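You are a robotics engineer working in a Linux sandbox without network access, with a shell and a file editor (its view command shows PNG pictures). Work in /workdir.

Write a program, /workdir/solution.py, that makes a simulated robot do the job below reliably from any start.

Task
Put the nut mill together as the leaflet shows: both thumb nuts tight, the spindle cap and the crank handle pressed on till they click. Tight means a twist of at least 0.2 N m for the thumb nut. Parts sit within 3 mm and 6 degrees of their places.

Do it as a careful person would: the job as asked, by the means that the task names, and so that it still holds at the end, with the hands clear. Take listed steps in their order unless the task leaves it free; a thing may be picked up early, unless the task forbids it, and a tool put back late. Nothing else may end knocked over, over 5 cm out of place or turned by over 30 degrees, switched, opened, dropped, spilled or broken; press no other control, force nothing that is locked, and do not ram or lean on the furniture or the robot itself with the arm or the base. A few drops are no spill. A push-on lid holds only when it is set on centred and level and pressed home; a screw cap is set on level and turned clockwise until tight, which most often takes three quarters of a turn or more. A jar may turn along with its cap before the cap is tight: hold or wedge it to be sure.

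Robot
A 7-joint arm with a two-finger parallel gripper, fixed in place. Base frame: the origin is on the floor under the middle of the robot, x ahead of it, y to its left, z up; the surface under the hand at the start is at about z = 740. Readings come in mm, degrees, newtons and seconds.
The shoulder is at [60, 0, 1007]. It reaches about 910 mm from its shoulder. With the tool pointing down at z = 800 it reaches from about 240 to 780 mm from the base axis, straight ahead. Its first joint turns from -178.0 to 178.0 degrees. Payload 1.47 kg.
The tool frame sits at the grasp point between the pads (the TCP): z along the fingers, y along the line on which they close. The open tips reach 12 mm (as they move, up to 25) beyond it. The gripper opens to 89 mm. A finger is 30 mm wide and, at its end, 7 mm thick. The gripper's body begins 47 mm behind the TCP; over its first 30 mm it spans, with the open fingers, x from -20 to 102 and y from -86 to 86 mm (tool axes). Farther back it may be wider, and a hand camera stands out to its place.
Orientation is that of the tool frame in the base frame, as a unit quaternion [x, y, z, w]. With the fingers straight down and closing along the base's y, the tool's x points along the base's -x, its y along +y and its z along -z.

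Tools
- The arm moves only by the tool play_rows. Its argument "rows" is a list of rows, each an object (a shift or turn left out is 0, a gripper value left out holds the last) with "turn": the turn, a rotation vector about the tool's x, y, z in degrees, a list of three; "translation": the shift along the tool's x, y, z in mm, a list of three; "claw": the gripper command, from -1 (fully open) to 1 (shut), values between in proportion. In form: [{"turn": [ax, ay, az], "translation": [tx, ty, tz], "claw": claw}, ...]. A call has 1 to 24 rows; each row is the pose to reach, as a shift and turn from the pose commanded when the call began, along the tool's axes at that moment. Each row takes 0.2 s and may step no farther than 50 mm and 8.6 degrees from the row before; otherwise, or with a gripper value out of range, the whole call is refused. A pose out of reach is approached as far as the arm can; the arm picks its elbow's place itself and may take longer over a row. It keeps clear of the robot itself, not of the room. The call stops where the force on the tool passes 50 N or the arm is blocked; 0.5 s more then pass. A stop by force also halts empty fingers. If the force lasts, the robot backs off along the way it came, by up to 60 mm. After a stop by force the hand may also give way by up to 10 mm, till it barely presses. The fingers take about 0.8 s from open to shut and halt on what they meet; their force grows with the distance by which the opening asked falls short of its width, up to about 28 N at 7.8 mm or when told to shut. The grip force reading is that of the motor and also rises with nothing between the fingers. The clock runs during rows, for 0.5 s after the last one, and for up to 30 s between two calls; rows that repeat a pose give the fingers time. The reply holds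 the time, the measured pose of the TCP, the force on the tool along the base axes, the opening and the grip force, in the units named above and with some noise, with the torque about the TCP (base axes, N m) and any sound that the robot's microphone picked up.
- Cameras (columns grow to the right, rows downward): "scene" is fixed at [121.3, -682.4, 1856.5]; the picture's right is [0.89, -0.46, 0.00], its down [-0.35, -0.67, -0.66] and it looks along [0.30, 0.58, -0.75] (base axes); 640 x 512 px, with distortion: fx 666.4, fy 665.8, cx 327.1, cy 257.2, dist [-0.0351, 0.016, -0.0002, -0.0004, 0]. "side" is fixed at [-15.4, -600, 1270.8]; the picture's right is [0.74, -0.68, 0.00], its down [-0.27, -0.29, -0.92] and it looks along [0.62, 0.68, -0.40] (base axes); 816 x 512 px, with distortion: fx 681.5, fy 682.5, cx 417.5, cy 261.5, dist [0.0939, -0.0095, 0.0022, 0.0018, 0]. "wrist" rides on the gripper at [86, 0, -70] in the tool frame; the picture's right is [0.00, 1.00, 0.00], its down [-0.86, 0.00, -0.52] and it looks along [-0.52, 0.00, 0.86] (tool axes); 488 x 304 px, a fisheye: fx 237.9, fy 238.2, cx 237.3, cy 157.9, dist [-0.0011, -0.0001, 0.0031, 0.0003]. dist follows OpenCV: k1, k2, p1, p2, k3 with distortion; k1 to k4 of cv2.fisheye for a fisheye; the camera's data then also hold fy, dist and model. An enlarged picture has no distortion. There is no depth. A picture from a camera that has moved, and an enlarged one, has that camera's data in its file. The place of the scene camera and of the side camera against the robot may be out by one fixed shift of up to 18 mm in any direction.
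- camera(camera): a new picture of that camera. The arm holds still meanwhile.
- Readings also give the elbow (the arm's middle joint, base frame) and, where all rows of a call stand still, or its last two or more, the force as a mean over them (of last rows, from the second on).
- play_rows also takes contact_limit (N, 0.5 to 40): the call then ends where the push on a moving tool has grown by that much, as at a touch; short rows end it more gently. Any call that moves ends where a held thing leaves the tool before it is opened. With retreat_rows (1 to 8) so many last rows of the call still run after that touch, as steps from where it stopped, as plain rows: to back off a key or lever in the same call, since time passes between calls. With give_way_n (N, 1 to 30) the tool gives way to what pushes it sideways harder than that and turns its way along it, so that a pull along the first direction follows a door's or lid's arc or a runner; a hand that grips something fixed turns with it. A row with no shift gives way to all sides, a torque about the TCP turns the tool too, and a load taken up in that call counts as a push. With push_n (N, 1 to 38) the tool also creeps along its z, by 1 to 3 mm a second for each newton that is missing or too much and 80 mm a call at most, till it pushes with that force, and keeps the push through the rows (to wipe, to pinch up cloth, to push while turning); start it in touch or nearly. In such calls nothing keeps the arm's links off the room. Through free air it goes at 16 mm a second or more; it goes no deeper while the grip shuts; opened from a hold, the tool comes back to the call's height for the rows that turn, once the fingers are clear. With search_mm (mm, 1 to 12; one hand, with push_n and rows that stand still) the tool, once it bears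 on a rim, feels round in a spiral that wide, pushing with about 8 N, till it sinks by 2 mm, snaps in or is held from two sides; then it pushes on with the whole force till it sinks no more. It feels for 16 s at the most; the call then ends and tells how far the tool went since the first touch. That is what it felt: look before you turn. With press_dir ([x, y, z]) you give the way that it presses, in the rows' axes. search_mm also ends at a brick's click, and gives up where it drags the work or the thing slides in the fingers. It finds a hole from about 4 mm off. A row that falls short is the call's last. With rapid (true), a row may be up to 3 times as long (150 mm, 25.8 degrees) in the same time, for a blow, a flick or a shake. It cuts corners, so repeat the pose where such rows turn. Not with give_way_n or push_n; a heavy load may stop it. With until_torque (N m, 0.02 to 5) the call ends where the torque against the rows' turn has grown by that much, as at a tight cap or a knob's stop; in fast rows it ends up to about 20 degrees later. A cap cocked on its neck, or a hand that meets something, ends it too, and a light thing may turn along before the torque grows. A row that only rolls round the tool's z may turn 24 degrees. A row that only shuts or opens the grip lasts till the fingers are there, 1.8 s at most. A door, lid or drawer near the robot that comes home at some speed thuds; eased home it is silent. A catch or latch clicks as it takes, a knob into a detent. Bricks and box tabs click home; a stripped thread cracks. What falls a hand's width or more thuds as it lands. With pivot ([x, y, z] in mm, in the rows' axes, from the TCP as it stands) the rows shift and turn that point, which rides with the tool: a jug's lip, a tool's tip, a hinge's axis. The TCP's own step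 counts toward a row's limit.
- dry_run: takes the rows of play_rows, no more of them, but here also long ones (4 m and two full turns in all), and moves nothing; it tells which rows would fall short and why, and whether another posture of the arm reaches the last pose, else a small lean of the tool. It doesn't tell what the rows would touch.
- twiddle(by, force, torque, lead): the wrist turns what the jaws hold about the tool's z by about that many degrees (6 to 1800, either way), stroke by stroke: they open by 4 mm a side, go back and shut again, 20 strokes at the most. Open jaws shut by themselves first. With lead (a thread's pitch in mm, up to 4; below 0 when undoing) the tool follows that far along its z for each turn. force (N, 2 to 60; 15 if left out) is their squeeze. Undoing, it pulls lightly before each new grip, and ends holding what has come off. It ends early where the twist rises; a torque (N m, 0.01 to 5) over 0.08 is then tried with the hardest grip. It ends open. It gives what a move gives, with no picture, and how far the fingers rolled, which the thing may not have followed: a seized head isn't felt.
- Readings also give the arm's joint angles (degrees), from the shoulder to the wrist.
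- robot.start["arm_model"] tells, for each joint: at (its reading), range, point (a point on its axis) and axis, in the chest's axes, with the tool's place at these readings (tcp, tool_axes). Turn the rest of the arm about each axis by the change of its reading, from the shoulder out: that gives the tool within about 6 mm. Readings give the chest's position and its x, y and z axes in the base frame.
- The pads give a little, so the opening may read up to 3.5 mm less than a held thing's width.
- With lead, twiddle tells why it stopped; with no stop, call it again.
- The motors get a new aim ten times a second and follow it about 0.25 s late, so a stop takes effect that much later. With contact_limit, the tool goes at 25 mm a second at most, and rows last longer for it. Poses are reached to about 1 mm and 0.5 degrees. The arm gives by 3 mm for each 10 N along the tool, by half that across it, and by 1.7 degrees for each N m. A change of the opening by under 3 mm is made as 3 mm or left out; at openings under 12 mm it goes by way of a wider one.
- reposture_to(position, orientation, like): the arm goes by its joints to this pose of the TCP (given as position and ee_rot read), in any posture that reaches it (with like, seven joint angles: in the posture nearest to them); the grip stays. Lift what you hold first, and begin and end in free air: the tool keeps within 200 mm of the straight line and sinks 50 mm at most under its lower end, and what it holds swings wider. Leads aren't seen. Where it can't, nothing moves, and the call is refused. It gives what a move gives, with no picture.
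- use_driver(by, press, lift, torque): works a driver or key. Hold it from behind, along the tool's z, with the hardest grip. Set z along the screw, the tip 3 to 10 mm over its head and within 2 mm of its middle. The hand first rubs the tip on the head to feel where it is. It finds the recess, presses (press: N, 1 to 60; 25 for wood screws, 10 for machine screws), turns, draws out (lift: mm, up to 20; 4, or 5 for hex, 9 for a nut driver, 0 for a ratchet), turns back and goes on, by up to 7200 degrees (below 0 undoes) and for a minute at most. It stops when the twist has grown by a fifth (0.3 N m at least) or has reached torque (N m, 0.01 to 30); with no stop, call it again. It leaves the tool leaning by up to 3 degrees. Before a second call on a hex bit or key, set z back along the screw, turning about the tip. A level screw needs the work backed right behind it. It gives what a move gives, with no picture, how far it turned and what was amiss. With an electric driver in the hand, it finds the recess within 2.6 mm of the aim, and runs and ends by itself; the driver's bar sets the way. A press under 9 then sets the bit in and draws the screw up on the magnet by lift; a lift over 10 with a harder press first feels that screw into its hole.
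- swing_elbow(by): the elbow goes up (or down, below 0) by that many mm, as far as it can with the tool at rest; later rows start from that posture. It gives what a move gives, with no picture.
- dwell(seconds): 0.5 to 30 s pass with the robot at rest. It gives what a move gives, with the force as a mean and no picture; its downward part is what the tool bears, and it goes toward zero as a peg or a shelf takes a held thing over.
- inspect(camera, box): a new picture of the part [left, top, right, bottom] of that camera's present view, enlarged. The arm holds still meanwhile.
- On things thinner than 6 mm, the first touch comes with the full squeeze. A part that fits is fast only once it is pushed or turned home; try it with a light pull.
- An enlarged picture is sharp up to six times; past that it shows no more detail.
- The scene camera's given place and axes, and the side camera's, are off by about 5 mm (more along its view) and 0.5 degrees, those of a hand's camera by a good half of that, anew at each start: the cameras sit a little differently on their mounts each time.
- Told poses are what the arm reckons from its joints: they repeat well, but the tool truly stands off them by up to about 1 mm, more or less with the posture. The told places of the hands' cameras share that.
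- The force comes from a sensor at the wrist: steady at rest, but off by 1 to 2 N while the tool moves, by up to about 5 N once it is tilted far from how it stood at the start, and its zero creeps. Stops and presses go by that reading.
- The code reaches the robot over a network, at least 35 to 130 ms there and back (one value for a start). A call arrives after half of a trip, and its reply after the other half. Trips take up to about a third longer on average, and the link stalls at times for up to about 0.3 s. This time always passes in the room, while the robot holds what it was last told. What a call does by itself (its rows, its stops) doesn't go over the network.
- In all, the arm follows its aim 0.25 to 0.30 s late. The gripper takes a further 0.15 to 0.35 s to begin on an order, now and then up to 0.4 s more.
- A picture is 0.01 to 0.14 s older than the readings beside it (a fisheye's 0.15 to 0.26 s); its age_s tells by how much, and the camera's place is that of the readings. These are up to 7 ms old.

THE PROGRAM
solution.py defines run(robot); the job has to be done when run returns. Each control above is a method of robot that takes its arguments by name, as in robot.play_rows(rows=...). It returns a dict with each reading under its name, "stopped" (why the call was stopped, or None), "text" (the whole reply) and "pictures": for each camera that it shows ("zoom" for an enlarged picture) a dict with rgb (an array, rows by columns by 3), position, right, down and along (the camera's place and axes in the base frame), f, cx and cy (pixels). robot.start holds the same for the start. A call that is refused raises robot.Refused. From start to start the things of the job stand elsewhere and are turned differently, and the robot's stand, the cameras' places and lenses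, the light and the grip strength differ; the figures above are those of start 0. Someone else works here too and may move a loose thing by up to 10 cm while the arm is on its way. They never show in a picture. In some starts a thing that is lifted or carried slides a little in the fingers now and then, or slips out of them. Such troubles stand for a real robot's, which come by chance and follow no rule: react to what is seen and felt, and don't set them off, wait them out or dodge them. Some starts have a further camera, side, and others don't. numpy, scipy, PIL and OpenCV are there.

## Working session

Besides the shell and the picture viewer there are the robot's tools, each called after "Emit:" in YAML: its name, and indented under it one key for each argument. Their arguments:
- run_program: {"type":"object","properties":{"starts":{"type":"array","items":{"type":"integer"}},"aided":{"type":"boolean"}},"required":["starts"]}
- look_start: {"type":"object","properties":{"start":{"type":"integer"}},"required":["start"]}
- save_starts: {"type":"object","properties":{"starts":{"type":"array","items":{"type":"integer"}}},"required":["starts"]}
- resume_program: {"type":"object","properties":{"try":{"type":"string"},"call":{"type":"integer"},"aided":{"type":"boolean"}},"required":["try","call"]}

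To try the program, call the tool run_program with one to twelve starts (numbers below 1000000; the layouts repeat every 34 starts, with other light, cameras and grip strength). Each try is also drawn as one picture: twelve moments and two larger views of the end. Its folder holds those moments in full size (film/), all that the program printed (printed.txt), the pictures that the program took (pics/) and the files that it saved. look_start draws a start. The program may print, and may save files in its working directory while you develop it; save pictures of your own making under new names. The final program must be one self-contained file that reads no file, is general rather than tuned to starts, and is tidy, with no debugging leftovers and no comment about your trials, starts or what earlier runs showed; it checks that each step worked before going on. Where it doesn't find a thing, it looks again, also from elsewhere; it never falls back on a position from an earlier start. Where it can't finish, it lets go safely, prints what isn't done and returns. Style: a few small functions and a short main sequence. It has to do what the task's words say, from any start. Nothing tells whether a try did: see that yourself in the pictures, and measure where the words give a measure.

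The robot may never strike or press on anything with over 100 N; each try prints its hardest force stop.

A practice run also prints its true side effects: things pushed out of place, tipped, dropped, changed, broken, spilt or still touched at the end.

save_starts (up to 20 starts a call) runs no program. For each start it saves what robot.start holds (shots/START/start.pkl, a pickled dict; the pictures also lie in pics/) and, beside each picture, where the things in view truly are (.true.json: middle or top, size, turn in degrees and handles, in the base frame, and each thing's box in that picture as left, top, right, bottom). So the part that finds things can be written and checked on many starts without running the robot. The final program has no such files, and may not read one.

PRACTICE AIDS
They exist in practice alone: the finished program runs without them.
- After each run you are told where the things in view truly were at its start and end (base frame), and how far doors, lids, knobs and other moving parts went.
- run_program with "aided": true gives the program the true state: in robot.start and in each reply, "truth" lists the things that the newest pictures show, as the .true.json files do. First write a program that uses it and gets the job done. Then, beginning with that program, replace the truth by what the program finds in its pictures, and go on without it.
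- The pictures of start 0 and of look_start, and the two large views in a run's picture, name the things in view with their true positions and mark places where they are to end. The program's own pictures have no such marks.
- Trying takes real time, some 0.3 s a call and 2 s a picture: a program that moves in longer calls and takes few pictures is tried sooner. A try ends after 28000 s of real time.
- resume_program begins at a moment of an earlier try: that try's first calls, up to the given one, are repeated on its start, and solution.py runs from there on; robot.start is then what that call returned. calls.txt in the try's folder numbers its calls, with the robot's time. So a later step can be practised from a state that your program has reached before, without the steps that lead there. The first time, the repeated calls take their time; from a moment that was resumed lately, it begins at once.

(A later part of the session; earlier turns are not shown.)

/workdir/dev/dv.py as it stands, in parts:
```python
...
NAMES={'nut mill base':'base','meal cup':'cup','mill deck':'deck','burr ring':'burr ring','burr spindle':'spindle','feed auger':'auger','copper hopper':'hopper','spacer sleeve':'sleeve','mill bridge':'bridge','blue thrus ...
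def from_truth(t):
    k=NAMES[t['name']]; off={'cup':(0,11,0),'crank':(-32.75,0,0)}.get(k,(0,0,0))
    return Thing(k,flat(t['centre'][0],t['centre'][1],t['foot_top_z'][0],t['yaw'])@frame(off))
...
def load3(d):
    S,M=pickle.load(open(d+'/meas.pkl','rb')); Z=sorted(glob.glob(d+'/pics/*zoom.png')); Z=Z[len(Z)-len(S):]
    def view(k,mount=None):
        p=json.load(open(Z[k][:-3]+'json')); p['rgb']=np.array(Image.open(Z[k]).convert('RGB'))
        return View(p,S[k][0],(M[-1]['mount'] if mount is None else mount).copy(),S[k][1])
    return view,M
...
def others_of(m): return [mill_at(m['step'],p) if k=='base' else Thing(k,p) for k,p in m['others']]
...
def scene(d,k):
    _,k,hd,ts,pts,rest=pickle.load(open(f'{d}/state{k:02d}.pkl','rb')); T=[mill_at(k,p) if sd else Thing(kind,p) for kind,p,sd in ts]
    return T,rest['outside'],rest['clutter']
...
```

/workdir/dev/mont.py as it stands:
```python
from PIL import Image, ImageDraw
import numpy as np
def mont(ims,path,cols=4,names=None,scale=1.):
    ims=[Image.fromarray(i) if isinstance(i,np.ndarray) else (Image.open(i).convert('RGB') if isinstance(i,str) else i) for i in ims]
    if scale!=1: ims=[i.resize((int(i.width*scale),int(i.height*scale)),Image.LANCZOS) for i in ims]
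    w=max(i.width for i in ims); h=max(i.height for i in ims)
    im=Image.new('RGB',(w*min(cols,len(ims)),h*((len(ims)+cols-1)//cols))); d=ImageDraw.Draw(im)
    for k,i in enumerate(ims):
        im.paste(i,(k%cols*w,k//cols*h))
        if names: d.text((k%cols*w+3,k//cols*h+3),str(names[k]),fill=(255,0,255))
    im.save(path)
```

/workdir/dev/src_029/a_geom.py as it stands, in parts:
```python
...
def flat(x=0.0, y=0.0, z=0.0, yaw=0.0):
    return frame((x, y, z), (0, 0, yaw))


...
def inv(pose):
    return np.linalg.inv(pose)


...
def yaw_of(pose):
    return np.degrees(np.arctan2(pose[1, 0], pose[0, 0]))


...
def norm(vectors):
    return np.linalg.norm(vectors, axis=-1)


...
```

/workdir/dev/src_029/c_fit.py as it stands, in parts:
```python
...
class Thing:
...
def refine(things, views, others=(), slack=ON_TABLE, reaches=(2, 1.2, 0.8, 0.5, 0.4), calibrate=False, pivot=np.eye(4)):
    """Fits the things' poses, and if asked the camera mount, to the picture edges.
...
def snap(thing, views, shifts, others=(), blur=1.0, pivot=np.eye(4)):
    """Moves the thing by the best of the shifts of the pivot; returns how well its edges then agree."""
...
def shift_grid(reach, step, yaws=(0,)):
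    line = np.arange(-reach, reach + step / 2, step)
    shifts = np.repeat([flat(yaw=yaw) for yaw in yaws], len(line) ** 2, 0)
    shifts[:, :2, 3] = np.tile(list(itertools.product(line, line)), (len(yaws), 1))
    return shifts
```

```bash
cd /workdir && cat /tmp/bash_jobs.1000/427a047af42f/stdout | cut -c1-150
```

```text
a
  0 38 yaw med 0.01 p90 0.08 xy med [0.49 0.21] p90 [1.14 0.66] a-b [0.13 0.47]
  1 53 yaw med 0.05 p90 0.88 xy med [0.49 0.28] p90 [1.84 0.9 ] a-b [0.52 1.61]
  2 42 yaw med 0.07 p90 0.34 xy med [0.37 0.36] p90 [0.95 0.92] a-b [0.19 0.72]
  4 38 yaw med 0.10 p90 0.28 xy med [0.23 0.35] p90 [0.72 1.01] a-b [0.07 0.58]
  7 38 yaw med 0.11 p90 0.28 xy med [0.43 0.41] p90 [0.76 1.08] a-b [0.06 0.55]
  8 45 yaw med 0.13 p90 0.29 xy med [0.48 0.43] p90 [1.02 1.01] a-b [0.14 0.9 ]
  9 38 yaw med 0.15 p90 0.29 xy med [0.64 0.58] p90 [1.24 1.05] a-b [0.07 0.25]
  12 34 yaw med 0.16 p90 0.47 xy med [0.32 0.45] p90 [0.64 1.03] a-b [0.08 0.74]
  14 34 yaw med 0.13 p90 0.41 xy med [0.26 0.36] p90 [0.62 0.77] a-b [0.09 0.67]
  far ('39', 1, 104) [0.58 0.63 0.   1.17 0.95 1.98]
  far ('39', 5, 219) [ 0.57  0.63 -0.14 -0.69  0.52  0.84]
  far ('39', 6, 248) [ 0.49  0.58  0.26  1.77 -0.51  2.01]
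  far ('39', 7, 355) [ 0.47  0.57  0.04 -0.3   1.13  1.6 ]
  far ('39', 8, 384) [ 0.55  0.6   0.24 -1.05 -0.2   0.56]
  far ('39', 10, 448) [ 0.5   0.61 -0.36  0.8  -1.11  1.27]
  far ('39', 11, 482) [ 0.43  0.68  0.28 -1.53  0.17  2.35]
  far ('39', 12, 511) [ 0.63  0.66  0.07 -0.83  0.93  0.45]
  far ('39', 13, 540) [ 0.36  0.65 -0.38 -0.08 -1.4   2.08]
  far ('39', 14, 569) [ 0.47  0.62 -0.15  0.3   0.43  1.17]
  far ('39', 14, 571) [0.58 0.62 0.45 0.4  0.46 0.23]
  far ('39', 15, 604) [ 0.61  0.65  0.37 -1.49  0.29  1.19]
  far ('44', 1, 105) [ 0.59  0.62  1.33  0.3  -0.7   0.69]
  far ('44', 2, 133) [ 0.58  0.67  0.21 -0.14  0.02  0.52]
  far ('44', 14, 492) [ 0.62  0.66 -0.    0.08  0.06  0.51]
  far ('47', 0, 73) [0.51 0.69 0.14 1.1  0.65 1.01]
  far ('47', 2, 142) [ 0.57  0.62 -0.28 -0.17  0.78  0.36]
  far ('47', 3, 172) [ 0.49  0.54  0.29  0.28 -0.26  0.76]
  far ('47', 8, 327) [ 0.43  0.55  0.24  0.96 -0.28  1.17]
  far ('47', 10, 393) [ 0.52  0.55  0.45  0.37 -0.64  0.95]
  far ('47', 15, 554) [ 0.52  0.56  0.83 -0.28  0.59  0.08]
  far ('49', 14, 629) [0.56 0.59 0.32 0.1  0.43 0.03]
  far ('50', 2, 134) [0.63 0.67 0.12 1.19 1.04 0.63]
  far ('50', 3, 166) [ 0.54  0.61 -0.08  0.36  0.08  0.8 ]
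  far ('50', 8, 321) [0.39 0.45 0.01 7.63 0.02 7.14]
  far ('50', 8, 323) [ 0.48  0.54  0.14 -0.49  1.    8.38]
  far ('70', 2, 165) [ 0.55  0.59 -0.64 -0.13  0.75  0.77]
  far ('70', 14, 564) [ 0.6   0.64 -0.01 -0.16 -0.37  0.21]
  far ('71', 0, 73) [0.71 0.76 0.09 1.11 0.21 0.51]
  far ('71', 2, 156) [ 0.68  0.72 -0.12  0.62  0.19  0.55]
  far ('71', 2, 158) [ 0.68  0.71 -0.02  0.06 -0.71  0.91]
  far ('73', 6, 276) [ 0.4   0.67 -0.05 -0.85 -1.78  2.13]
  far ('73', 10, 400) [ 0.6   0.64 -0.2  -0.86 -1.19  0.71]
  far ('73', 11, 436) [ 0.31  0.66 -0.18 -0.1   1.8   3.28]
  far ('73', 11, 438) [ 0.64  0.7   0.07 -1.38  0.58  0.55]
  far ('73', 13, 524) [ 0.68  0.72 -0.35 -1.15 -0.85  0.32]
  far ('73', 14, 553) [ 0.6   0.64 -0.04  0.02  0.09  0.69]
  far ('76', 12, 499) [ 0.66  0.69 -0.1   0.29 -0.36  0.07]
  far ('76', 15, 592) [ 0.66  0.69  0.07 -0.49  0.9   0.25]
  far ('18', 1, 153) [0.68 0.72 1.22 0.73 0.28 1.17]
  far ('18', 1, 216) [ 0.6   0.67 -0.02  0.78 -1.03  1.33]
  far ('18', 4, 310) [ 0.57  0.62 -0.15  0.88 -1.14  0.65]
  far ('18', 14, 617) [ 0.53  0.56  0.96  0.65 -0.59  0.52]
  far ('20', 1, 105) [ 0.64  0.68 -0.28 -2.24 -0.54  1.88]
  far ('20', 1, 117) [ 0.63  0.67 -0.3  -2.27  0.25  1.39]
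  far ('20', 13, 540) [ 0.6   0.63 -0.17  1.37  1.15  1.09]
  far ('20', 14, 569) [ 0.52  0.58  0.15 -0.2   0.69  0.94]
  far ('21', 1, 103) [ 0.68  0.71  1.01 -0.1  -0.16  0.52]
  far ('21', 3, 159) [0.62 0.65 0.08 0.35 0.23 0.1 ]
  far ('21', 10, 380) [ 0.65  0.69  0.51 -0.99  0.33  0.11]
  far ('21', 14, 503) [0.6  0.64 0.22 0.57 0.71 0.62]
  far ('23', 1, 135) [ 0.66  0.72 -0.37  1.1  -0.31  1.47]
  far ('23', 5, 258) [ 0.55  0.62 -0.1   1.64  1.29  0.96]
  far ('23', 6, 287) [ 0.56  0.6  -0.79  0.54 -0.03  0.94]
  far ('23', 12, 656) [ 0.63  0.66 -0.4   0.07  0.75  0.17]
  far ('23', 14, 714) [0.56 0.61 0.28 0.47 0.51 0.5 ]
  far ('79', 0, 73) [ 0.52  0.69  0.07 -1.52  0.34  1.46]
  far ('79', 1, 126) [ 0.59  0.65  0.1  -1.42  1.54  1.23]
  far ('80', 12, 459) [ 0.61  0.66 -1.43 -0.2   1.24  1.09]
  far ('80', 13, 579) [ 0.6   0.67 -0.25 -1.36 -0.03  1.2 ]
  far ('80', 14, 608) [0.53 0.62 0.13 0.1  1.22 0.98]
b
  0 38 yaw med 0.01 p90 0.11 xy med [0.35 0.18] p90 [1.15 0.55] a-b [0.26 0.94]
  1 53 yaw med 0.04 p90 0.40 xy med [0.54 0.23] p90 [1.97 1.01] a-b [0.58 1.59]
  2 42 yaw med 0.08 p90 0.38 xy med [0.4  0.42] p90 [1.04 0.88] a-b [0.38 1.01]
  4 38 yaw med 0.08 p90 0.22 xy med [0.24 0.34] p90 [0.58 0.91] a-b [0.12 0.51]
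  7 38 yaw med 0.14 p90 0.31 xy med [0.39 0.37] p90 [0.73 1.01] a-b [0.16 0.67]
  8 45 yaw med 0.14 p90 0.32 xy med [0.46 0.6 ] p90 [1.03 0.98] a-b [0.23 0.83]
  9 38 yaw med 0.17 p90 0.44 xy med [0.48 0.51] p90 [1.11 0.94] a-b [0.2  0.57]
  12 34 yaw med 0.18 p90 0.77 xy med [0.33 0.46] p90 [0.69 1.12] a-b [0.18 0.76]
  14 34 yaw med 0.13 p90 0.51 xy med [0.24 0.41] p90 [0.61 0.85] a-b [0.16 1.29]
  far ('39', 0, 73) [ 0.6   0.67 -0.11 -1.13 -0.32  1.  ]
  far ('39', 1, 104) [0.57 0.63 0.04 1.16 0.79 2.37]
  far ('39', 5, 219) [ 0.49  0.63 -0.13 -0.69  0.52  1.45]
  far ('39', 6, 248) [ 0.4   0.58  0.26  1.78 -0.51  2.53]
  far ('39', 7, 355) [ 0.42  0.57  0.03 -0.28  1.13  1.97]
  far ('39', 8, 384) [ 0.52  0.6   0.22 -0.91 -0.17  0.93]
  far ('39', 10, 448) [ 0.42  0.61 -0.33  0.75 -1.12  1.75]
  far ('39', 11, 482) [ 0.39  0.68  0.27 -1.5   0.18  2.56]
  far ('39', 12, 511) [ 0.59  0.66  0.04 -0.83  0.96  0.77]
  far ('39', 13, 540) [ 0.35  0.65 -0.42 -0.02 -1.39  2.32]
  far ('39', 14, 569) [ 0.43  0.62 -0.14  0.3   0.44  1.63]
  far ('39', 14, 571) [0.58 0.62 0.46 0.4  0.47 0.19]
  far ('39', 15, 604) [ 0.58  0.65  0.37 -1.49  0.3   1.52]
  far ('44', 1, 105) [ 0.57  0.64  0.81 -0.02 -0.18  0.22]
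  far ('44', 3, 161) [ 0.63  0.68  0.11 -0.16 -1.01  0.51]
  far ('44', 13, 462) [ 0.65  0.69 -0.12  0.25 -1.35  0.46]
  far ('44', 14, 492) [ 0.55  0.66 -0.01  0.06  0.03  0.99]
  far ('47', 0, 73) [0.44 0.69 0.14 1.1  0.65 1.29]
  far ('47', 2, 142) [ 0.55  0.62 -0.26 -0.18  0.79  0.72]
  far ('47', 2, 144) [ 0.56  0.6  -0.09 -0.8   0.72  0.45]
  far ('47', 8, 327) [ 0.38  0.55  0.19  0.97 -0.3   1.47]
  far ('47', 12, 457) [0.54 0.59 0.53 0.15 0.1  0.59]
  far ('47', 13, 486) [ 0.55  0.59  0.49 -0.59  0.25  0.48]
  far ('48', 6, 268) [ 0.59  0.63  0.27 -0.61  0.5   0.45]
  far ('48', 15, 547) [ 0.71  0.74  0.22 -0.84  0.43  0.2 ]
  far ('49', 0, 76) [ 0.55  0.6   0.03 -0.63  0.52  0.58]
  far ('49', 9, 470) [ 0.57  0.64 -0.02  0.48 -0.07  0.79]
  far ('50', 2, 134) [0.58 0.67 0.1  1.23 1.05 1.02]
  far ('50', 3, 164) [ 0.54  0.57 -0.12  0.84 -0.18  0.95]
  far ('50', 8, 321) [0.4  0.45 0.01 7.62 0.02 6.86]
  far ('50', 8, 323) [ 0.47  0.54  0.14 -0.49  1.    8.22]
  far ('68', 1, 124) [ 0.67  0.72  0.43  0.32 -1.1   0.76]
  far ('68', 2, 152) [ 0.68  0.72  0.22 -0.37 -0.11  0.75]
  far ('68', 8, 323) [ 0.6   0.66  0.13  0.35 -0.79  0.59]
  far ('68', 12, 449) [ 0.63  0.66  0.2  -0.   -0.05  0.38]
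  far ('68', 13, 479) [ 0.64  0.68 -0.01  0.57 -0.82  0.58]
  far ('70', 2, 165) [ 0.55  0.58 -0.81 -0.12  0.81  1.01]
  far ('70', 3, 193) [ 0.62  0.69 -0.2  -0.34 -0.6   1.22]
  far ('70', 13, 535) [ 0.62  0.66 -0.13  0.27 -1.2   0.66]
  far ('70', 13, 537) [ 0.61  0.66 -0.11 -0.51 -0.72  0.44]
  far ('71', 0, 73) [0.62 0.76 0.09 1.11 0.21 0.84]
  far ('71', 2, 158) [ 0.64  0.69 -0.19  0.24 -0.49  1.  ]
  far ('71', 5, 241) [ 0.63  0.66 -0.14  0.19 -0.29  0.36]
  far ('71', 8, 354) [ 0.62  0.69  0.17  0.34 -0.96  0.45]
  far ('73', 0, 73) [ 0.57  0.69 -0.   -0.97  0.88  1.  ]
  far ('73', 1, 104) [ 0.64  0.69 -0.1  -0.54 -0.13  1.02]
  far ('73', 2, 160) [ 0.64  0.69 -0.03 -1.05  0.8   0.89]
  far ('73', 3, 190) [ 0.61  0.65  0.04 -0.09 -0.    0.51]
  far ('73', 5, 247) [ 0.57  0.62 -0.1  -0.99  0.52  0.83]
  far ('73', 6, 276) [ 0.39  0.67 -0.05 -0.85 -1.78  2.42]
  far ('73', 7, 305) [ 0.5   0.66 -0.16 -0.7   0.4   1.62]
  far ('73', 10, 400) [ 0.4   0.64 -0.2  -0.86 -1.2   1.81]
  far ('73', 11, 436) [ 0.3   0.65 -0.22 -0.06  1.85  3.36]
  far ('73', 11, 438) [ 0.45  0.7   0.04 -1.32  0.6   1.41]
  far ('73', 13, 524) [ 0.47  0.73 -0.35 -1.15 -0.85  1.42]
  far ('73', 14, 553) [ 0.52  0.64 -0.04  0.02  0.09  1.22]
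  far ('76', 0, 74) [ 0.68  0.74 -0.01  0.69 -0.29  0.54]
  far ('76', 6, 319) [0.58 0.64 0.06 0.09 0.02 0.61]
  far ('76', 12, 499) [ 0.66  0.69 -0.1   0.29 -0.36  0.07]
  far ('76', 13, 530) [ 0.66  0.7   0.06  0.18 -0.17  0.06]
  far ('76', 15, 592) [ 0.6   0.69  0.06 -0.49  0.88  0.66]
  far ('76', 15, 594) [ 0.59  0.67  0.01  0.12 -0.37  0.86]
  far ('17', 8, 326) [ 0.6   0.65 -0.58 -1.09  0.13  0.39]
  far ('17', 15, 546) [ 0.55  0.58 -0.35 -1.06 -0.33  0.27]
  far ('18', 1, 153) [0.67 0.72 1.23 0.73 0.29 1.02]
  far ('18', 1, 216) [ 0.6   0.67 -0.01  0.78 -1.02  1.31]
  far ('18', 2, 254) [ 0.66  0.69  0.38 -0.13 -0.65  0.32]
  far ('18', 5, 339) [ 0.62  0.66  0.31  1.46 -0.97  0.8 ]
  far ('18', 7, 399) [ 0.62  0.67 -0.42  0.36 -1.14  0.76]
  far ('18', 8, 425) [ 0.58  0.67  0.46  0.78 -0.82  0.46]
  far ('18', 10, 495) [ 0.55  0.59 -0.01  0.74 -1.2   0.36]
  far ('18', 13, 588) [ 0.62  0.66  0.59  0.13 -0.94  0.18]
  far ('18', 15, 650) [ 0.59  0.62  0.33  1.15 -0.71  0.7 ]
  far ('20', 1, 105) [ 0.64  0.69 -0.22 -2.24 -0.34  1.95]
  far ('20', 2, 173) [ 0.59  0.64 -0.27 -0.86  0.42  1.09]
  far ('20', 13, 540) [ 0.56  0.61 -0.17  1.3   1.13  1.46]
  far ('20', 14, 569) [ 0.54  0.58  0.16 -0.15  0.68  1.32]
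  far ('20', 15, 608) [ 0.51  0.54 -0.33 -0.03  0.34  0.18]
  far ('21', 0, 72) [ 0.62  0.69  0.11 -0.99 -0.1   0.81]
  far ('21', 3, 159) [0.63 0.66 0.05 0.37 0.18 0.54]
  far ('21', 10, 380) [ 0.64  0.69  0.49 -0.98  0.34  0.18]
  far ('21', 12, 443) [0.72 0.75 0.87 0.22 0.67 0.88]
  far ('21', 13, 473) [ 0.61  0.68 -0.03 -1.33 -0.55  1.25]
  far ('21', 14, 503) [0.43 0.64 0.13 0.62 0.7  1.96]
  far ('21', 15, 540) [ 0.56  0.6   0.73 -0.67  0.39  1.02]
  far ('23', 1, 135) [ 0.65  0.72 -0.29  1.38 -0.3   1.36]
  far ('23', 2, 171) [ 0.56  0.69 -0.08  0.53  0.63  0.93]
  far ('23', 5, 258) [ 0.52  0.62 -0.11  1.61  1.27  1.16]
  far ('23', 6, 287) [ 0.52  0.6  -0.82  0.61  0.01  1.29]
  far ('23', 7, 318) [ 0.53  0.6  -0.19  0.96  1.14  0.75]
  far ('23', 9, 529) [0.55 0.59 0.07 1.11 0.79 0.24]
  far ('23', 10, 565) [0.54 0.58 0.02 0.26 0.36 0.57]
  far ('23', 14, 714) [0.58 0.62 0.15 0.55 0.59 0.58]
  far ('79', 0, 73) [ 0.51  0.69  0.07 -1.52  0.34  1.51]
  far ('79', 1, 126) [ 0.58  0.65  0.1  -1.44  1.53  1.21]
  far ('79', 4, 212) [ 0.57  0.61  0.13 -0.32  0.42  0.88]
  far ('79', 7, 299) [ 0.69  0.72 -0.34 -0.39  0.77  0.07]
  far ('80', 2, 165) [ 0.6   0.65 -0.18 -0.23  0.25  0.26]
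  far ('80', 5, 248) [ 0.57  0.6  -0.06  0.4   1.04  0.21]
  far ('80', 9, 364) [ 0.54  0.58 -0.43 -0.21 -0.1   0.56]
  far ('80', 12, 459) [ 0.61  0.66 -1.46 -0.2   1.26  1.04]
  far ('80', 13, 579) [ 0.58  0.67 -0.26 -1.35  0.    1.37]
  far ('80', 14, 608) [0.48 0.62 0.09 0.11 1.21 1.58]
```

```bash
cd /workdir && cat > dev/t_x.py <<'E'
import os; os.environ['OMP_NUM_THREADS']=os.environ['OPENBLAS_NUM_THREADS']='1'
from dv import *
from multiprocessing import Pool
cv2.setNumThreads(1)
def meas(t,v,shifts,slack,oth,blur):
    t=Thing('base',t.pose,t.shape); piv=t.level
    snap(t,[v],shifts,oth,blur,piv); refine([t],[v],oth,slack,(2,1.5,1,.7,.5,.4,.4),pivot=piv)
    return snap(t,[v],np.eye(4)[None],oth,0.7),t.pose
def tr(m,kind):
    c=[x for x in m['truth'] or [] if NAMES.get(x['name'])==kind]
    return from_truth(c[0]).pose if c else None
V={'yaw':(3,(30,30,1e-3,1e-4,1e-4,.02)),'yaw+':(2,(.3,.3,1e-3,1e-4,1e-4,.02)),'nosnap':(0,(.5,.5,1e-3,1e-4,1e-4,.02))}
def one(d):
    view,M=load3(d); out=[]
    for step in (1,8):
        try: T,o,c=scene(d,step)
        except FileNotFoundError: continue
        p0=scene(d,0)[0][0].pose; ps=T[0].pose; ps=flat(*ps[:3,3],yaw_of(p0)); P={k:ps.copy() for k in V}; last=None; old=None
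        for m in M:
            if m['step']!=step or m['shot']==last: continue
            if m['kind']=='base':
                last=m['shot']; v=view(m['shot'],m['mount']); oth=others_of(m); old=m['after']; tb=tr(m,'base')
                for k,(r,sl) in V.items():
                    P[k]=meas(Thing('base',P[k],T[0].shape),v,shift_grid(r,r/8) if r else np.eye(4)[None],sl,oth,.6)[1]
            elif m['load'] and old is not None and tb is not None and tr(m,m['kind']) is not None and m['score']>.6:
                last=m['shot']; e=m['after'][:2,3]-tr(m,m['kind'])[:2,3]
                out.append((d[-2:],step,[(norm(p[:2,3]-tb[:2,3]-e),abs(yaw_of(inv(p0)@p))) for p in [old,*P.values()]])); old=None
    return out
if __name__=='__main__':
    ds=[d for d in sorted(glob.glob('/workdir/runs/025_start*')+glob.glob('/workdir/runs/029_start*')) if d[-2:] not in('22','81')]
    R=sum(Pool(2).map(one,ds),[])
    for s in (1,8):
        a=np.array([x[2] for x in R if x[1]==s]); print(s,len(a),['old',*V])
        tot=a[...,0]+.87*a[...,1]
        print(' pos',np.percentile(a[...,0],[50,80,95],0).T.round(2).tolist()); print(' tot',np.percentile(tot,[50,80,95],0).T.round(2).tolist())
E
time timeout 550 python3 dev/t_x.py
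```

```text
1 0 ['old', 'yaw', 'yaw+', 'nosnap']Traceback (most recent call last):
  File "/workdir/dev/t_x.py", line 34, in <module>
    tot=a[...,0]+.87*a[...,1]
        ~^^^^^^^
IndexError: index 0 is out of bounds for axis 0 with size 0

real	1m5.012s
user	2m2.740s
sys	0m0.824s
```

```bash
cd /workdir; wc -l src/*.py; cat src/e_find.py
```

```text
  184 src/a_geom.py
  114 src/b_shapes.py
  197 src/c_fit.py
  159 src/d_hand.py
  184 src/e_find.py
  221 src/f_plan.py
  198 src/g_bench.py
  242 src/h_work.py
   12 src/z_main.py
 1511 total
# ---------------------------------------------------------------- finding the parts

CELL = 2.0
CELLS = np.stack(np.meshgrid(np.arange(180, 980, CELL), np.arange(-700, 700, CELL)), -1)
# Brightness, redness and blueness against the table, as logarithms; the most telling shapes come first.
COLOURS = {
    "base": (-0.5, -0.22, -0.1), "cup": (-0.41, 0.19, -0.24), "deck": (-0.32, -0.22, -0.1),
    "hopper": (-1.0, 0.44, -0.28), "bridge": (-0.4, -0.23, -0.12), "red ring": (-0.7, 0.8, -0.04),
    "nut": (-0.25, 0.23, -0.8), "collar": (-0.3, -0.35, 0.37), "burr ring": (-0.22, 0, 0),
    "spindle": (-0.24, 0.02, 0), "sleeve": (-0.83, 0, 0), "auger": (0.13, 0.02, -0.03), "crank": (-0.57, 0, 0.04),
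    "handle": (-0.48, 0.22, -0.15), "cap": (-0.72, 0, 0),
}


def plane(height, cells=CELLS):
    return np.dstack([cells, np.full(cells.shape[:2], TABLE + height)])


def at_cells(chart, points):
    return sample(chart, (np.atleast_2d(points)[:, :2] - CELLS[0, 0]) / CELL)[:, 0]


def peaks(chart, count, apart):
    """The cells with the highest values."""
    for _ in range(count):
        peak = np.unravel_index(chart.argmax(), chart.shape)
        yield peak
        chart = np.where(norm(CELLS - CELLS[peak]) < apart, -np.inf, chart)


def level_edges(views, height):
    """Picture edges gathered on a level plane. Only edges that really lie in the plane add up on it."""
    points, total, count = plane(height), np.zeros(CELLS.shape, np.float32), np.zeros(CELLS.shape[:2], np.float32)
    for view in views:
        rows, columns = np.nonzero(view.inside(view.pixels(points[::8, ::8])))
        if len(rows):
            part = tuple(slice(max(8 * k.min() - 8, 0), 8 * k.max() + 8) for k in (rows, columns))
            pixels = view.pixels(cv2.resize(points[part], None, fx=2, fy=2))
            field = edge_field(sample(view.image, pixels), 0.9) * view.inside(pixels)[..., None]
            total[part] += cv2.resize(field, None, fx=0.5, fy=0.5, interpolation=cv2.INTER_AREA)
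            count[part] += view.inside(pixels[::2, ::2])
    field = np.pad(total / np.maximum(count, 1)[..., None], ((128, 128), (128, 128), (0, 0)))
    return field.transpose(2, 0, 1).copy()


def unexplained(views, known):
    """For each cell, how strongly all pictures of it show edges that belong to no known thing."""
    cells = CELLS[::2, ::2]
    least = np.full(cells.shape[:2], np.inf, np.float32)
    for view in views:
        seen = cv2.erode(view.sees(plane(2, cells), known).astype(np.uint8), np.ones((5, 5))) > 0
        strength = cv2.GaussianBlur(norm(edge_field(view.image, 1.2)), (0, 0), 4)
        least[seen] = np.minimum(least, sample(strength, view.pixels(plane(10, cells)))[..., 0])[seen]
    return cv2.resize(np.where(np.isfinite(least), least, 0), None, fx=2, fy=2)


class Survey:
    """Pictures of the table from above, and the parts that they may show."""

    def __init__(self, views):
        self.views = views
        self.edges = functools.lru_cache(14)(functools.partial(level_edges, views))

    def match(self, rows):
        height, width = CELLS.shape[:2]
        score = np.zeros((height, width), np.float32)
        for x, y, z, tx, ty, _ in rows:
            i, j = round(y / CELL) + 128, round(x / CELL) + 128
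            field = self.edges(2 * round(z / 2))[:, i:i + height, j:j + width]
            score += cv2.addWeighted(field[0], ty * ty - tx * tx, field[1], -2 * tx * ty, 0)
        return score / len(rows)

    def standing(self, kind, shape=None, yaws=None, barred=False):
        """Yields the upright poses at which the shape's level edges are met best."""
        shape = shape or SHAPES["spindle in stand" if kind == "spindle" else kind]
        lift = -shape.skin[:, 2].min() * (kind == "spindle")
        rows = shape.outline(1e4 * UP)
        rows = rows[~shape.hides(rows[:, :3], 1e4 * UP, -0.25)] + (0, 0, lift, 0, 0, 0)
        rows = rows[(abs(rows[:, 5]) < 0.3) & ((rows[:, 2] > 3) | (kind == "cap"))]
        rows = rows[::len(rows) // 90 + 1]
        best, turn = np.full(CELLS.shape[:2], -1.0), np.zeros(CELLS.shape[:2])
        for yaw in np.arange(0, SYMMETRY.get(kind, 1), 4) if yaws is None else yaws:
            score = self.match(apply(flat(yaw=yaw), rows.reshape(-1, 2, 3)).reshape(-1, 6))
            turn[score > best], best = yaw, np.maximum(best, score)
        for peak in peaks(np.where(barred, -1, best), 4 if kind in SYMMETRY else 16, 14):
            yield Thing(kind, flat(*CELLS[peak], TABLE + lift, turn[peak]), shape)

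    def lying(self, kind, known, barred):
        """Yields the poses on its side or its head in which the part best fits what is new on the table."""
        size = norm(SHAPES[kind].skin).max()
        shifts = shift_grid(10 + 2 * round(size / 7), 2, (-7, 0, 7))
        novelty = cv2.GaussianBlur(np.where(barred, 0, unexplained(self.views, known)), (0, 0), 4)
        for peak, rest in itertools.product(peaks(novelty, 7, 20 + size / 5), LYING[kind]):
            things = [Thing(kind, flat(yaw=yaw) @ rest) for yaw in range(0, 360 if tilt_of(rest) < 135 else 1, 20)]
            things = [Thing(kind, flat(*CELLS[peak] - thing.middle[:2]) @ thing.pose) for thing in things]
            views, near = self.showing(things[0])[:3], [t for t in known if norm(t.place[:2] - CELLS[peak]) < 200]
            yield from sorted(things, key=lambda thing: -snap(thing, views, shifts, near, 1.5, thing.level))[:4]

    def showing(self, thing):
        return [view for view in self.views if view.inside(view.pixels(np.r_[thing.middle[:2], TABLE + 15]))]

    def choose(self, candidates, known, blur=1.0):
        """The candidate that the pictures bear out best and that is clear of the known things, or None."""
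        best, most = None, 0.24 + 0.12 * blur
        scores = []  # dev
        for thing in candidates:
            views = self.showing(thing)
            if views and not any(overlaps(thing, other) for other in known):
                yaws = [0] if not thing.oriented else range(-6, 7, 2) if thing.lying else range(-2, 3)
                score = snap(thing, views, shift_grid(4 * blur, blur, np.multiply(yaws, blur)), known, blur, thing.level)
                score -= colour_gap(thing, views)
                scores.append((score, colour_gap(thing, views), thing))  # dev
                if score > most:
                    best, most = thing, score
        log("find", best and best.kind, *["| %.2f %.2f %s %s" % (s, g, t.middle[:2].round(), round(bearing(t.pose[:3, 2])) if t.lying else "up") for s, g, t in sorted(scores, key=lambda x: -x[0])[:4]])  # dev
        if best and best.kind == "cup":
            turn_to_knob(best, self.showing(best))
        if best and best.kind == "cap" and abs(best.pose[2, 2]) > 0.7:
            turn_to_bore(best, self.showing(best))
        return best

    def leaflet(self):
        """Its ruled lines give its plane; sliding it along them gives its ends."""
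        leaflet = next(self.standing("leaflet", yaws=np.arange(-160, -40, 1.5), barred=norm(CELLS) < 550))
        snap(leaflet, self.views, shift_grid(4, 1, (-1, -0.5, 0, 0.5, 1)))
        for _ in range(2):
            score = snap(leaflet, self.views, np.array([flat(x) for x in range(-250, 251)]))
        log("leaflet", float(score), leaflet.place, yaw_of(leaflet.pose))  # dev
        return [leaflet] if score > 0.3 else []


def colour_gap(thing, views):
    """By how much the colour of the thing's lower part is wrong for its kind."""
    skin = thing.skin[thing.skin[:, 2] < TABLE + 65]
    middle, tints = (skin.min(0) + skin.max(0)) / 2, []
    around = middle + (skin - middle) * (1 + 24 / norm(skin - middle)[:, None])
    around[:, 2] = TABLE
    for view in views:
        own, table = (np.median(sample(view.image, view.pixels(p)), 0) for p in (middle + 0.8 * (skin - middle), around))
        red, green, blue = own - table
        tints.append((green, red - green, blue - green))
    known = np.array(COLOURS[thing.kind])
    gap = np.median(tints, 0) - known
    shade = max(0, abs(gap[0]) - (0.6 if thing.lying else 0.25))
    return shade / 2 + max(0, norm(gap[1:]) - 0.06 - 0.25 * norm(known[1:]))


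def overlaps(thing, other):
    def core_in(a, b):
        core = 0.6 * a.shape.skin + 0.4 * a.shape.skin.mean(0)
        return b.shape.distance(apply(inv(b.pose) @ a.pose, core)).min() < 0

    return norm(thing.place - other.place) < 300 and (core_in(thing, other) or core_in(other, thing))


def turn_to_knob(cup, views):
    """A cup looks the same from both ends but for its knob."""
    poses = [cup.pose, cup.pose @ flat(yaw=180)]
    knobs = [Thing("knob", pose @ frame((0, -46, 24), (90, 0, 0))) for pose in poses]
    body = Thing("cup", cup.pose, Shape().box((-40, 40), (-45, 45), (0, 48)))
    scores = [snap(knob, views, shift_grid(1, 1), [body]) for knob in knobs]
    log("knob", np.array(scores))  # dev
    cup.pose = poses[np.argmax(scores)]


def turn_to_bore(cap, views):
    """A cap on its head has the outline of an upright one, but a dark middle."""
    ring = np.array([apply(flat(yaw=yaw), (1, 0, 0)) for yaw in range(0, 360, 30)])
    inner, outer = (np.median([sample(v.image, v.pixels(cap.middle + 8 * UP + r * ring)) for v in views]) for r in (2.5, 8))
    if (outer - inner > 0.5) != cap.lying:
        cap.pose = cap.upended


def calibrate(base, around, survey):
    """Fits the camera mount and the base. In views from all around, the mount's error averages out."""
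    sightings = [Thing("base", base.pose) for _ in around]
    for sighting, view in zip(sightings, around):
        snap(sighting, [view], shift_grid(24, 1.5, (-3, 0, 3)), blur=2)
    base.pose = flat(*np.mean([s.place for s in sightings], 0), yaw_of(base.pose))
    around[0].mount[:3, 3] += np.mean([(base.place - s.place) @ v.tool[:3, :3] for s, v in zip(sightings, around)], 0)
    snap(base, around, shift_grid(2, 1, np.arange(-4, 4.1)))
    return refine([base], around + survey.showing(base), reaches=(3, 3, 2, 2, 1.2, 1.2, 0.8, 0.5, 0.5), calibrate=True)
```

```bash
cd /workdir; cat src/g_bench.py; cat src/z_main.py
```

```text
# ---------------------------------------------------------------- keeping track of the table

SEEN = 0.38


def spots(azimuths, radii):
    return [(azimuth, radius) for k, azimuth in enumerate(azimuths) for radius in radii[::(-1) ** k]]


SWEEPS = [spots((39, 13, -13, -39), (350, 515, 700, 890)), spots((-52, -26, 0, 26, 52), (400, 600, 800))]


def sweep(hand, places):
    """Takes two pictures of the table at each azimuth and radius."""
    hand.rise(310)
    views, z = [], hand.aim[2, 3] if hand.load else TABLE + 310
    for azimuth, radius in places:
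        reach, lean = (np.interp(radius, (350, 515, 700, 890), v) for v in ((380, 480, 600, 720), (0, 10, 20, 30)))
        hand.swing(raised(hand_pose(apply(flat(yaw=azimuth), (reach, 0, z)), azimuth, lean), 0))
        views += [hand.picture(box) for box in ((60, 0, 245, 185), (230, 0, 415, 185))]
    return Survey(views)


def views_around(hand, base):
    azimuth, views = bearing(base.place), []
    hand.swing(hand_pose(base.place + 310 * UP, azimuth))
    hand.untwist(hand.aim)
    for roll, height in ((-135, 230), (-45, 300), (45, 230), (135, 300)):
        hand.swing(hand_pose(apply(flat(*base.place, azimuth + roll), (30, 0, height)), azimuth + roll))
        views.append(hand.look(base, 25))
    return views


def close_up(hand, thing):
    """Takes enlarged pictures of a thing on the table from two sides."""
    azimuth, radius, views = bearing(thing.middle), norm(thing.middle[:2]), []
    for side in (-7, 7):
        place = apply(flat(yaw=azimuth + side), (np.clip(radius - 50, 330, 650), 0, TABLE + 285))
        hand.swing(raised(hand_pose(place, azimuth - 3 * side, np.interp(radius, (380, 850), (0, 30))), 0))
        views.append(hand.look(thing, 15))
    return Survey(views)


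def first_look(hand):
    """Finds the base and calibrates the camera on it; returns the base and the survey of the table."""
    told = hand.mount.copy()
    hand.rise(360)
    hand.untwist(hand_pose(apply(flat(yaw=39), (380, 0, TABLE + 360)), 39))
    for places in SWEEPS * 2:
        survey = sweep(hand, places)
        base = survey.choose(survey.standing("base", base_shape()), [])
        if base and calibrate(base, views_around(hand, base), survey) > 0.55:
            return base, Survey(survey.views)
        hand.mount[:] = told
    raise Mishap("the base cannot be found")


def likeliest(sightings, lead=0.03):
    """Of the (score, pose) pairs the first, unless the next one leads by that much."""
    return max(enumerate(sightings), key=lambda entry: entry[1][0] - lead * entry[0])[1]


class Bench:
    """What is known of the table: the mill as far as it is built, and the things around it."""

    def __init__(self, hand):
        self.hand, self.failed = hand, []
        self.mill, survey = first_look(hand)
        self.things, missing = [self.mill] + survey.leaflet(), []
        for kind in list(COLOURS)[1:]:
            for _ in range(2 if kind in ("nut", "sleeve") else 1):
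                thing = survey.choose(survey.standing(kind), self.things)
                (self.things if thing else missing).append(thing or Thing(kind, np.eye(4)))
        parts = [t for t in self.things if t.kind != "leaflet"]
        refine(parts, survey.views, self.things, reaches=(1.5, 1, 0.7, 0.5), calibrate=True)
        log("mount", hand.mount[:3, 3], turn_of(hand.mount))  # dev
        area = ConvexHull(np.concatenate([t.skin[:, :2] for t in parts])).equations
        self.outside = (CELLS @ area[:, :2].T + area[:, 2]).max(-1)
        self.clutter = np.zeros(self.outside.shape)
        for thing in missing:
            self.search(thing, SWEEPS[::-1])
            self.things.append(thing)
        self.clutter[(cv2.dilate(unexplained(survey.views, self.things), np.ones((9, 9))) > 0.2) & (self.outside > 5)] = 1

    def part(self, kind):
        return next(t for t in self.things if t.kind == kind)

    def others(self, thing):
        return [t for t in self.things if t is not thing]

    def room(self, part):
        return Room(self.others(part), self.outside, self.clutter, self.failed)

    def search(self, thing, sweeps=None):
        """Looks for a thing that has moved or fallen over: near its last place, then all over the table."""
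        hand, kind = self.hand, thing.kind
        azimuth, radius = bearing(thing.place), norm(thing.place[:2])
        resting = [t for t in self.others(thing) if t is not hand.load]
        known = [t for t in resting if (t.kind, kind) != ("stand", "spindle")]
        barred = (self.clutter > 0) | (self.outside > 250)
        for places in sweeps or [spots((azimuth - 8, azimuth + 8), (radius - 60, radius + 60))] + SWEEPS:
            survey = sweep(hand, places)
            candidates = list(survey.standing(kind, thing.shape if thing is self.mill else None, barred=barred))
            candidates += survey.lying(kind, resting, barred) if kind in LYING else []
            found = survey.choose(candidates, known)
            if found and kind in LYING:
                found = close_up(hand, found).choose(candidates, known, blur=0.5)
            FINDS.append((len(SHOTS), kind, [(t.kind, t.pose.copy()) for t in known], STEP[0], [t.pose for t in candidates], found and found.pose))  # dev
            if found:
                mistaken = kind == "nut" and found.pose[:3, 2] @ thing.pose[:3, 2] < -0.5  # its two ends look alike
                thing.pose, thing.shape = found.upended if mistaken else found.pose, found.shape
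                return
        raise Mishap(f"the {kind} cannot be found")

    def measure(self, thing, view, shifts, slack, others, blur=0.7, pivot=np.eye(4)):
        """How well the view shows the thing within the shifts of its pose, and in which pose it does."""
        trial = Thing(thing.kind, thing.pose, thing.shape)
        snap(trial, [view], shifts, others, blur, pivot)
        met = refine([trial], [view], others, slack, (2, 1.5, 1, 0.7, 0.5, 0.4, 0.4), pivot=pivot)
        score = snap(trial, [view], np.eye(4)[None], others, 0.35 if "tip" in thing.kind else 0.7)
        log("   see", thing.kind, float(score), float(met), "d", (trial.place - thing.place) @ view.tool[:3, :3], "turn", turn_of(inv(thing.pose) @ trial.pose), versus(self.hand, trial))  # dev
        shot(view, [trial], others, thing.kind)  # dev
        note(self, trial, thing.pose, score, others)  # dev
        return score, trial.pose

    def sight(self, thing, reach, others=None):
        """Measures a resting thing that is at most reach mm off; false if its place is in view and it is not there."""
        view, others = self.hand.look(thing, reach + 6), others or self.others(thing)
        yaws = np.arange(-3, 3.1) if thing.oriented else [0]
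        score, pose = likeliest(self.measure(thing, view, shift_grid(r, r / 8, yaws), ON_TABLE, others, max(r / 7, 0.6), thing.level)
                                for r in ((3, reach) if reach > 4 else (reach,)))
        if score > SEEN:
            thing.pose = pose
        return score > SEEN or len(view.edges(thing, others)) < 25 or not view.inside(view.pixels(thing.middle))

    def sight_load(self):
        """Measures how the load sits in the fingers; it may have slid down in them."""
        hand, load = self.hand, self.hand.load
        view, slack = hand.look(load, 16), (0.07, 1, 3, 0.3, 0.2, 1)
        score, pose = likeliest(self.measure(load, view, lifts(heights), slack, [self.mill], pivot=hand.pads)
                                for heights in (np.r_[-1.5:2:0.5], np.r_[-13:-1.5:0.5, 2:6:0.5]))
        if score > 0.3:
            load.pose, hand.held = pose, inv(hand.pose) @ pose

    def sight_on_mill(self, part, seat, span):
        """Looks for the part on its seat and up to span mm above; returns its height there, or None."""
        trial = Thing(part.kind, self.mill.pose @ seat)
        view, slack = self.hand.look(trial, 10 + span / 2), (0.1, 0.1, 1, 0.1, 0.1, 2)
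        near = shift_grid(2 if part.kind == "cup" else 0.5, 0.5, range(-5, 6) if part.kind == "crank" else [0])
        score, pose = likeliest((self.measure(trial, view, shifts, slack, [self.mill]) for shifts in (near, lifts(np.r_[4:span:0.5]))), 0.05)
        log("SEAT", part.kind, float(score), (inv(trial.pose) @ pose)[:3, 3], round(yaw_of(inv(trial.pose) @ pose), 1), versus(self.hand, trial, True))  # dev
        if score < SEEN:
            return None
        part.pose = pose
        return pose[2, 3] - trial.place[2]

    def hover(self, seat, roll):
        place = apply(self.mill.pose, (*seat[:2, 3], self.mill.shape.top + 70))
        self.hand.rise(place[2] - TABLE)
        self.hand.swing(raised(hand_pose(place, bearing(place) + roll), 0), 89)

    def locate(self, part, seat, span):
        """Finds the part on the mill, from up to three sides, or else on the table; returns its height over the seat."""
        if self.over_mill(part):
            for roll in (None, -100, 100):
                if roll:
                    self.hover(seat, roll)
                height = self.sight_on_mill(part, seat, span if roll else 20)
                if height is not None:
                    return height
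        self.search(part)
        return np.inf

    def over_mill(self, part):
        return self.mill.shape.distance(apply(inv(self.mill.pose), [(*part.place[:2], TABLE + 5)]))[0] < 20

    def crank_turn(self, seat):
        """By how many degrees the crank has turned out of its place."""
        crank, turns = Thing("crank", self.mill.pose @ seat), np.array([flat(yaw=yaw) for yaw in range(-180, 180)])
        for roll in (0, 100, -100):
            self.hover(flat(), roll)
            score, pose = self.measure(crank, self.hand.look(self.mill, 20), turns, (0.5, 0.5, 0.3, 0.1, 0.1, 5), [], pivot=inv(DROOP))
            log("CRANK", float(score), yaw_of(inv(crank.pose) @ pose), versus(self.hand, crank, True))  # dev
            if score > 0.3:
                return yaw_of(inv(crank.pose) @ pose)
        raise Mishap("the crank is not seen")

    def relax_arm(self):
        if self.hand.twisted():
            log("UNTWIST", self.hand.joints)  # dev
            self.hand.swing(hand_pose(self.mill.place + 360 * UP, bearing(self.mill.place)))
            self.hand.untwist(self.hand.aim)

    def join(self, part, seat):
        self.things.remove(part)
        self.mill.shape.add(part.shape, seat)


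def run(robot):
    hand, bench, todo = Hand(robot), None, list(STEPS)
    try:
        bench = Bench(hand)
        while todo:
            fit(bench, todo[0])
            todo.pop(0)
        print("The mill is put together.")
    except Mishap as mishap:
        print(f"Stopping: {mishap}. Not fitted: {', '.join(step.kind for step in todo)}.")
        with contextlib.suppress(Mishap):
            back_off(bench) if bench else hand.rise(CRUISE)
```

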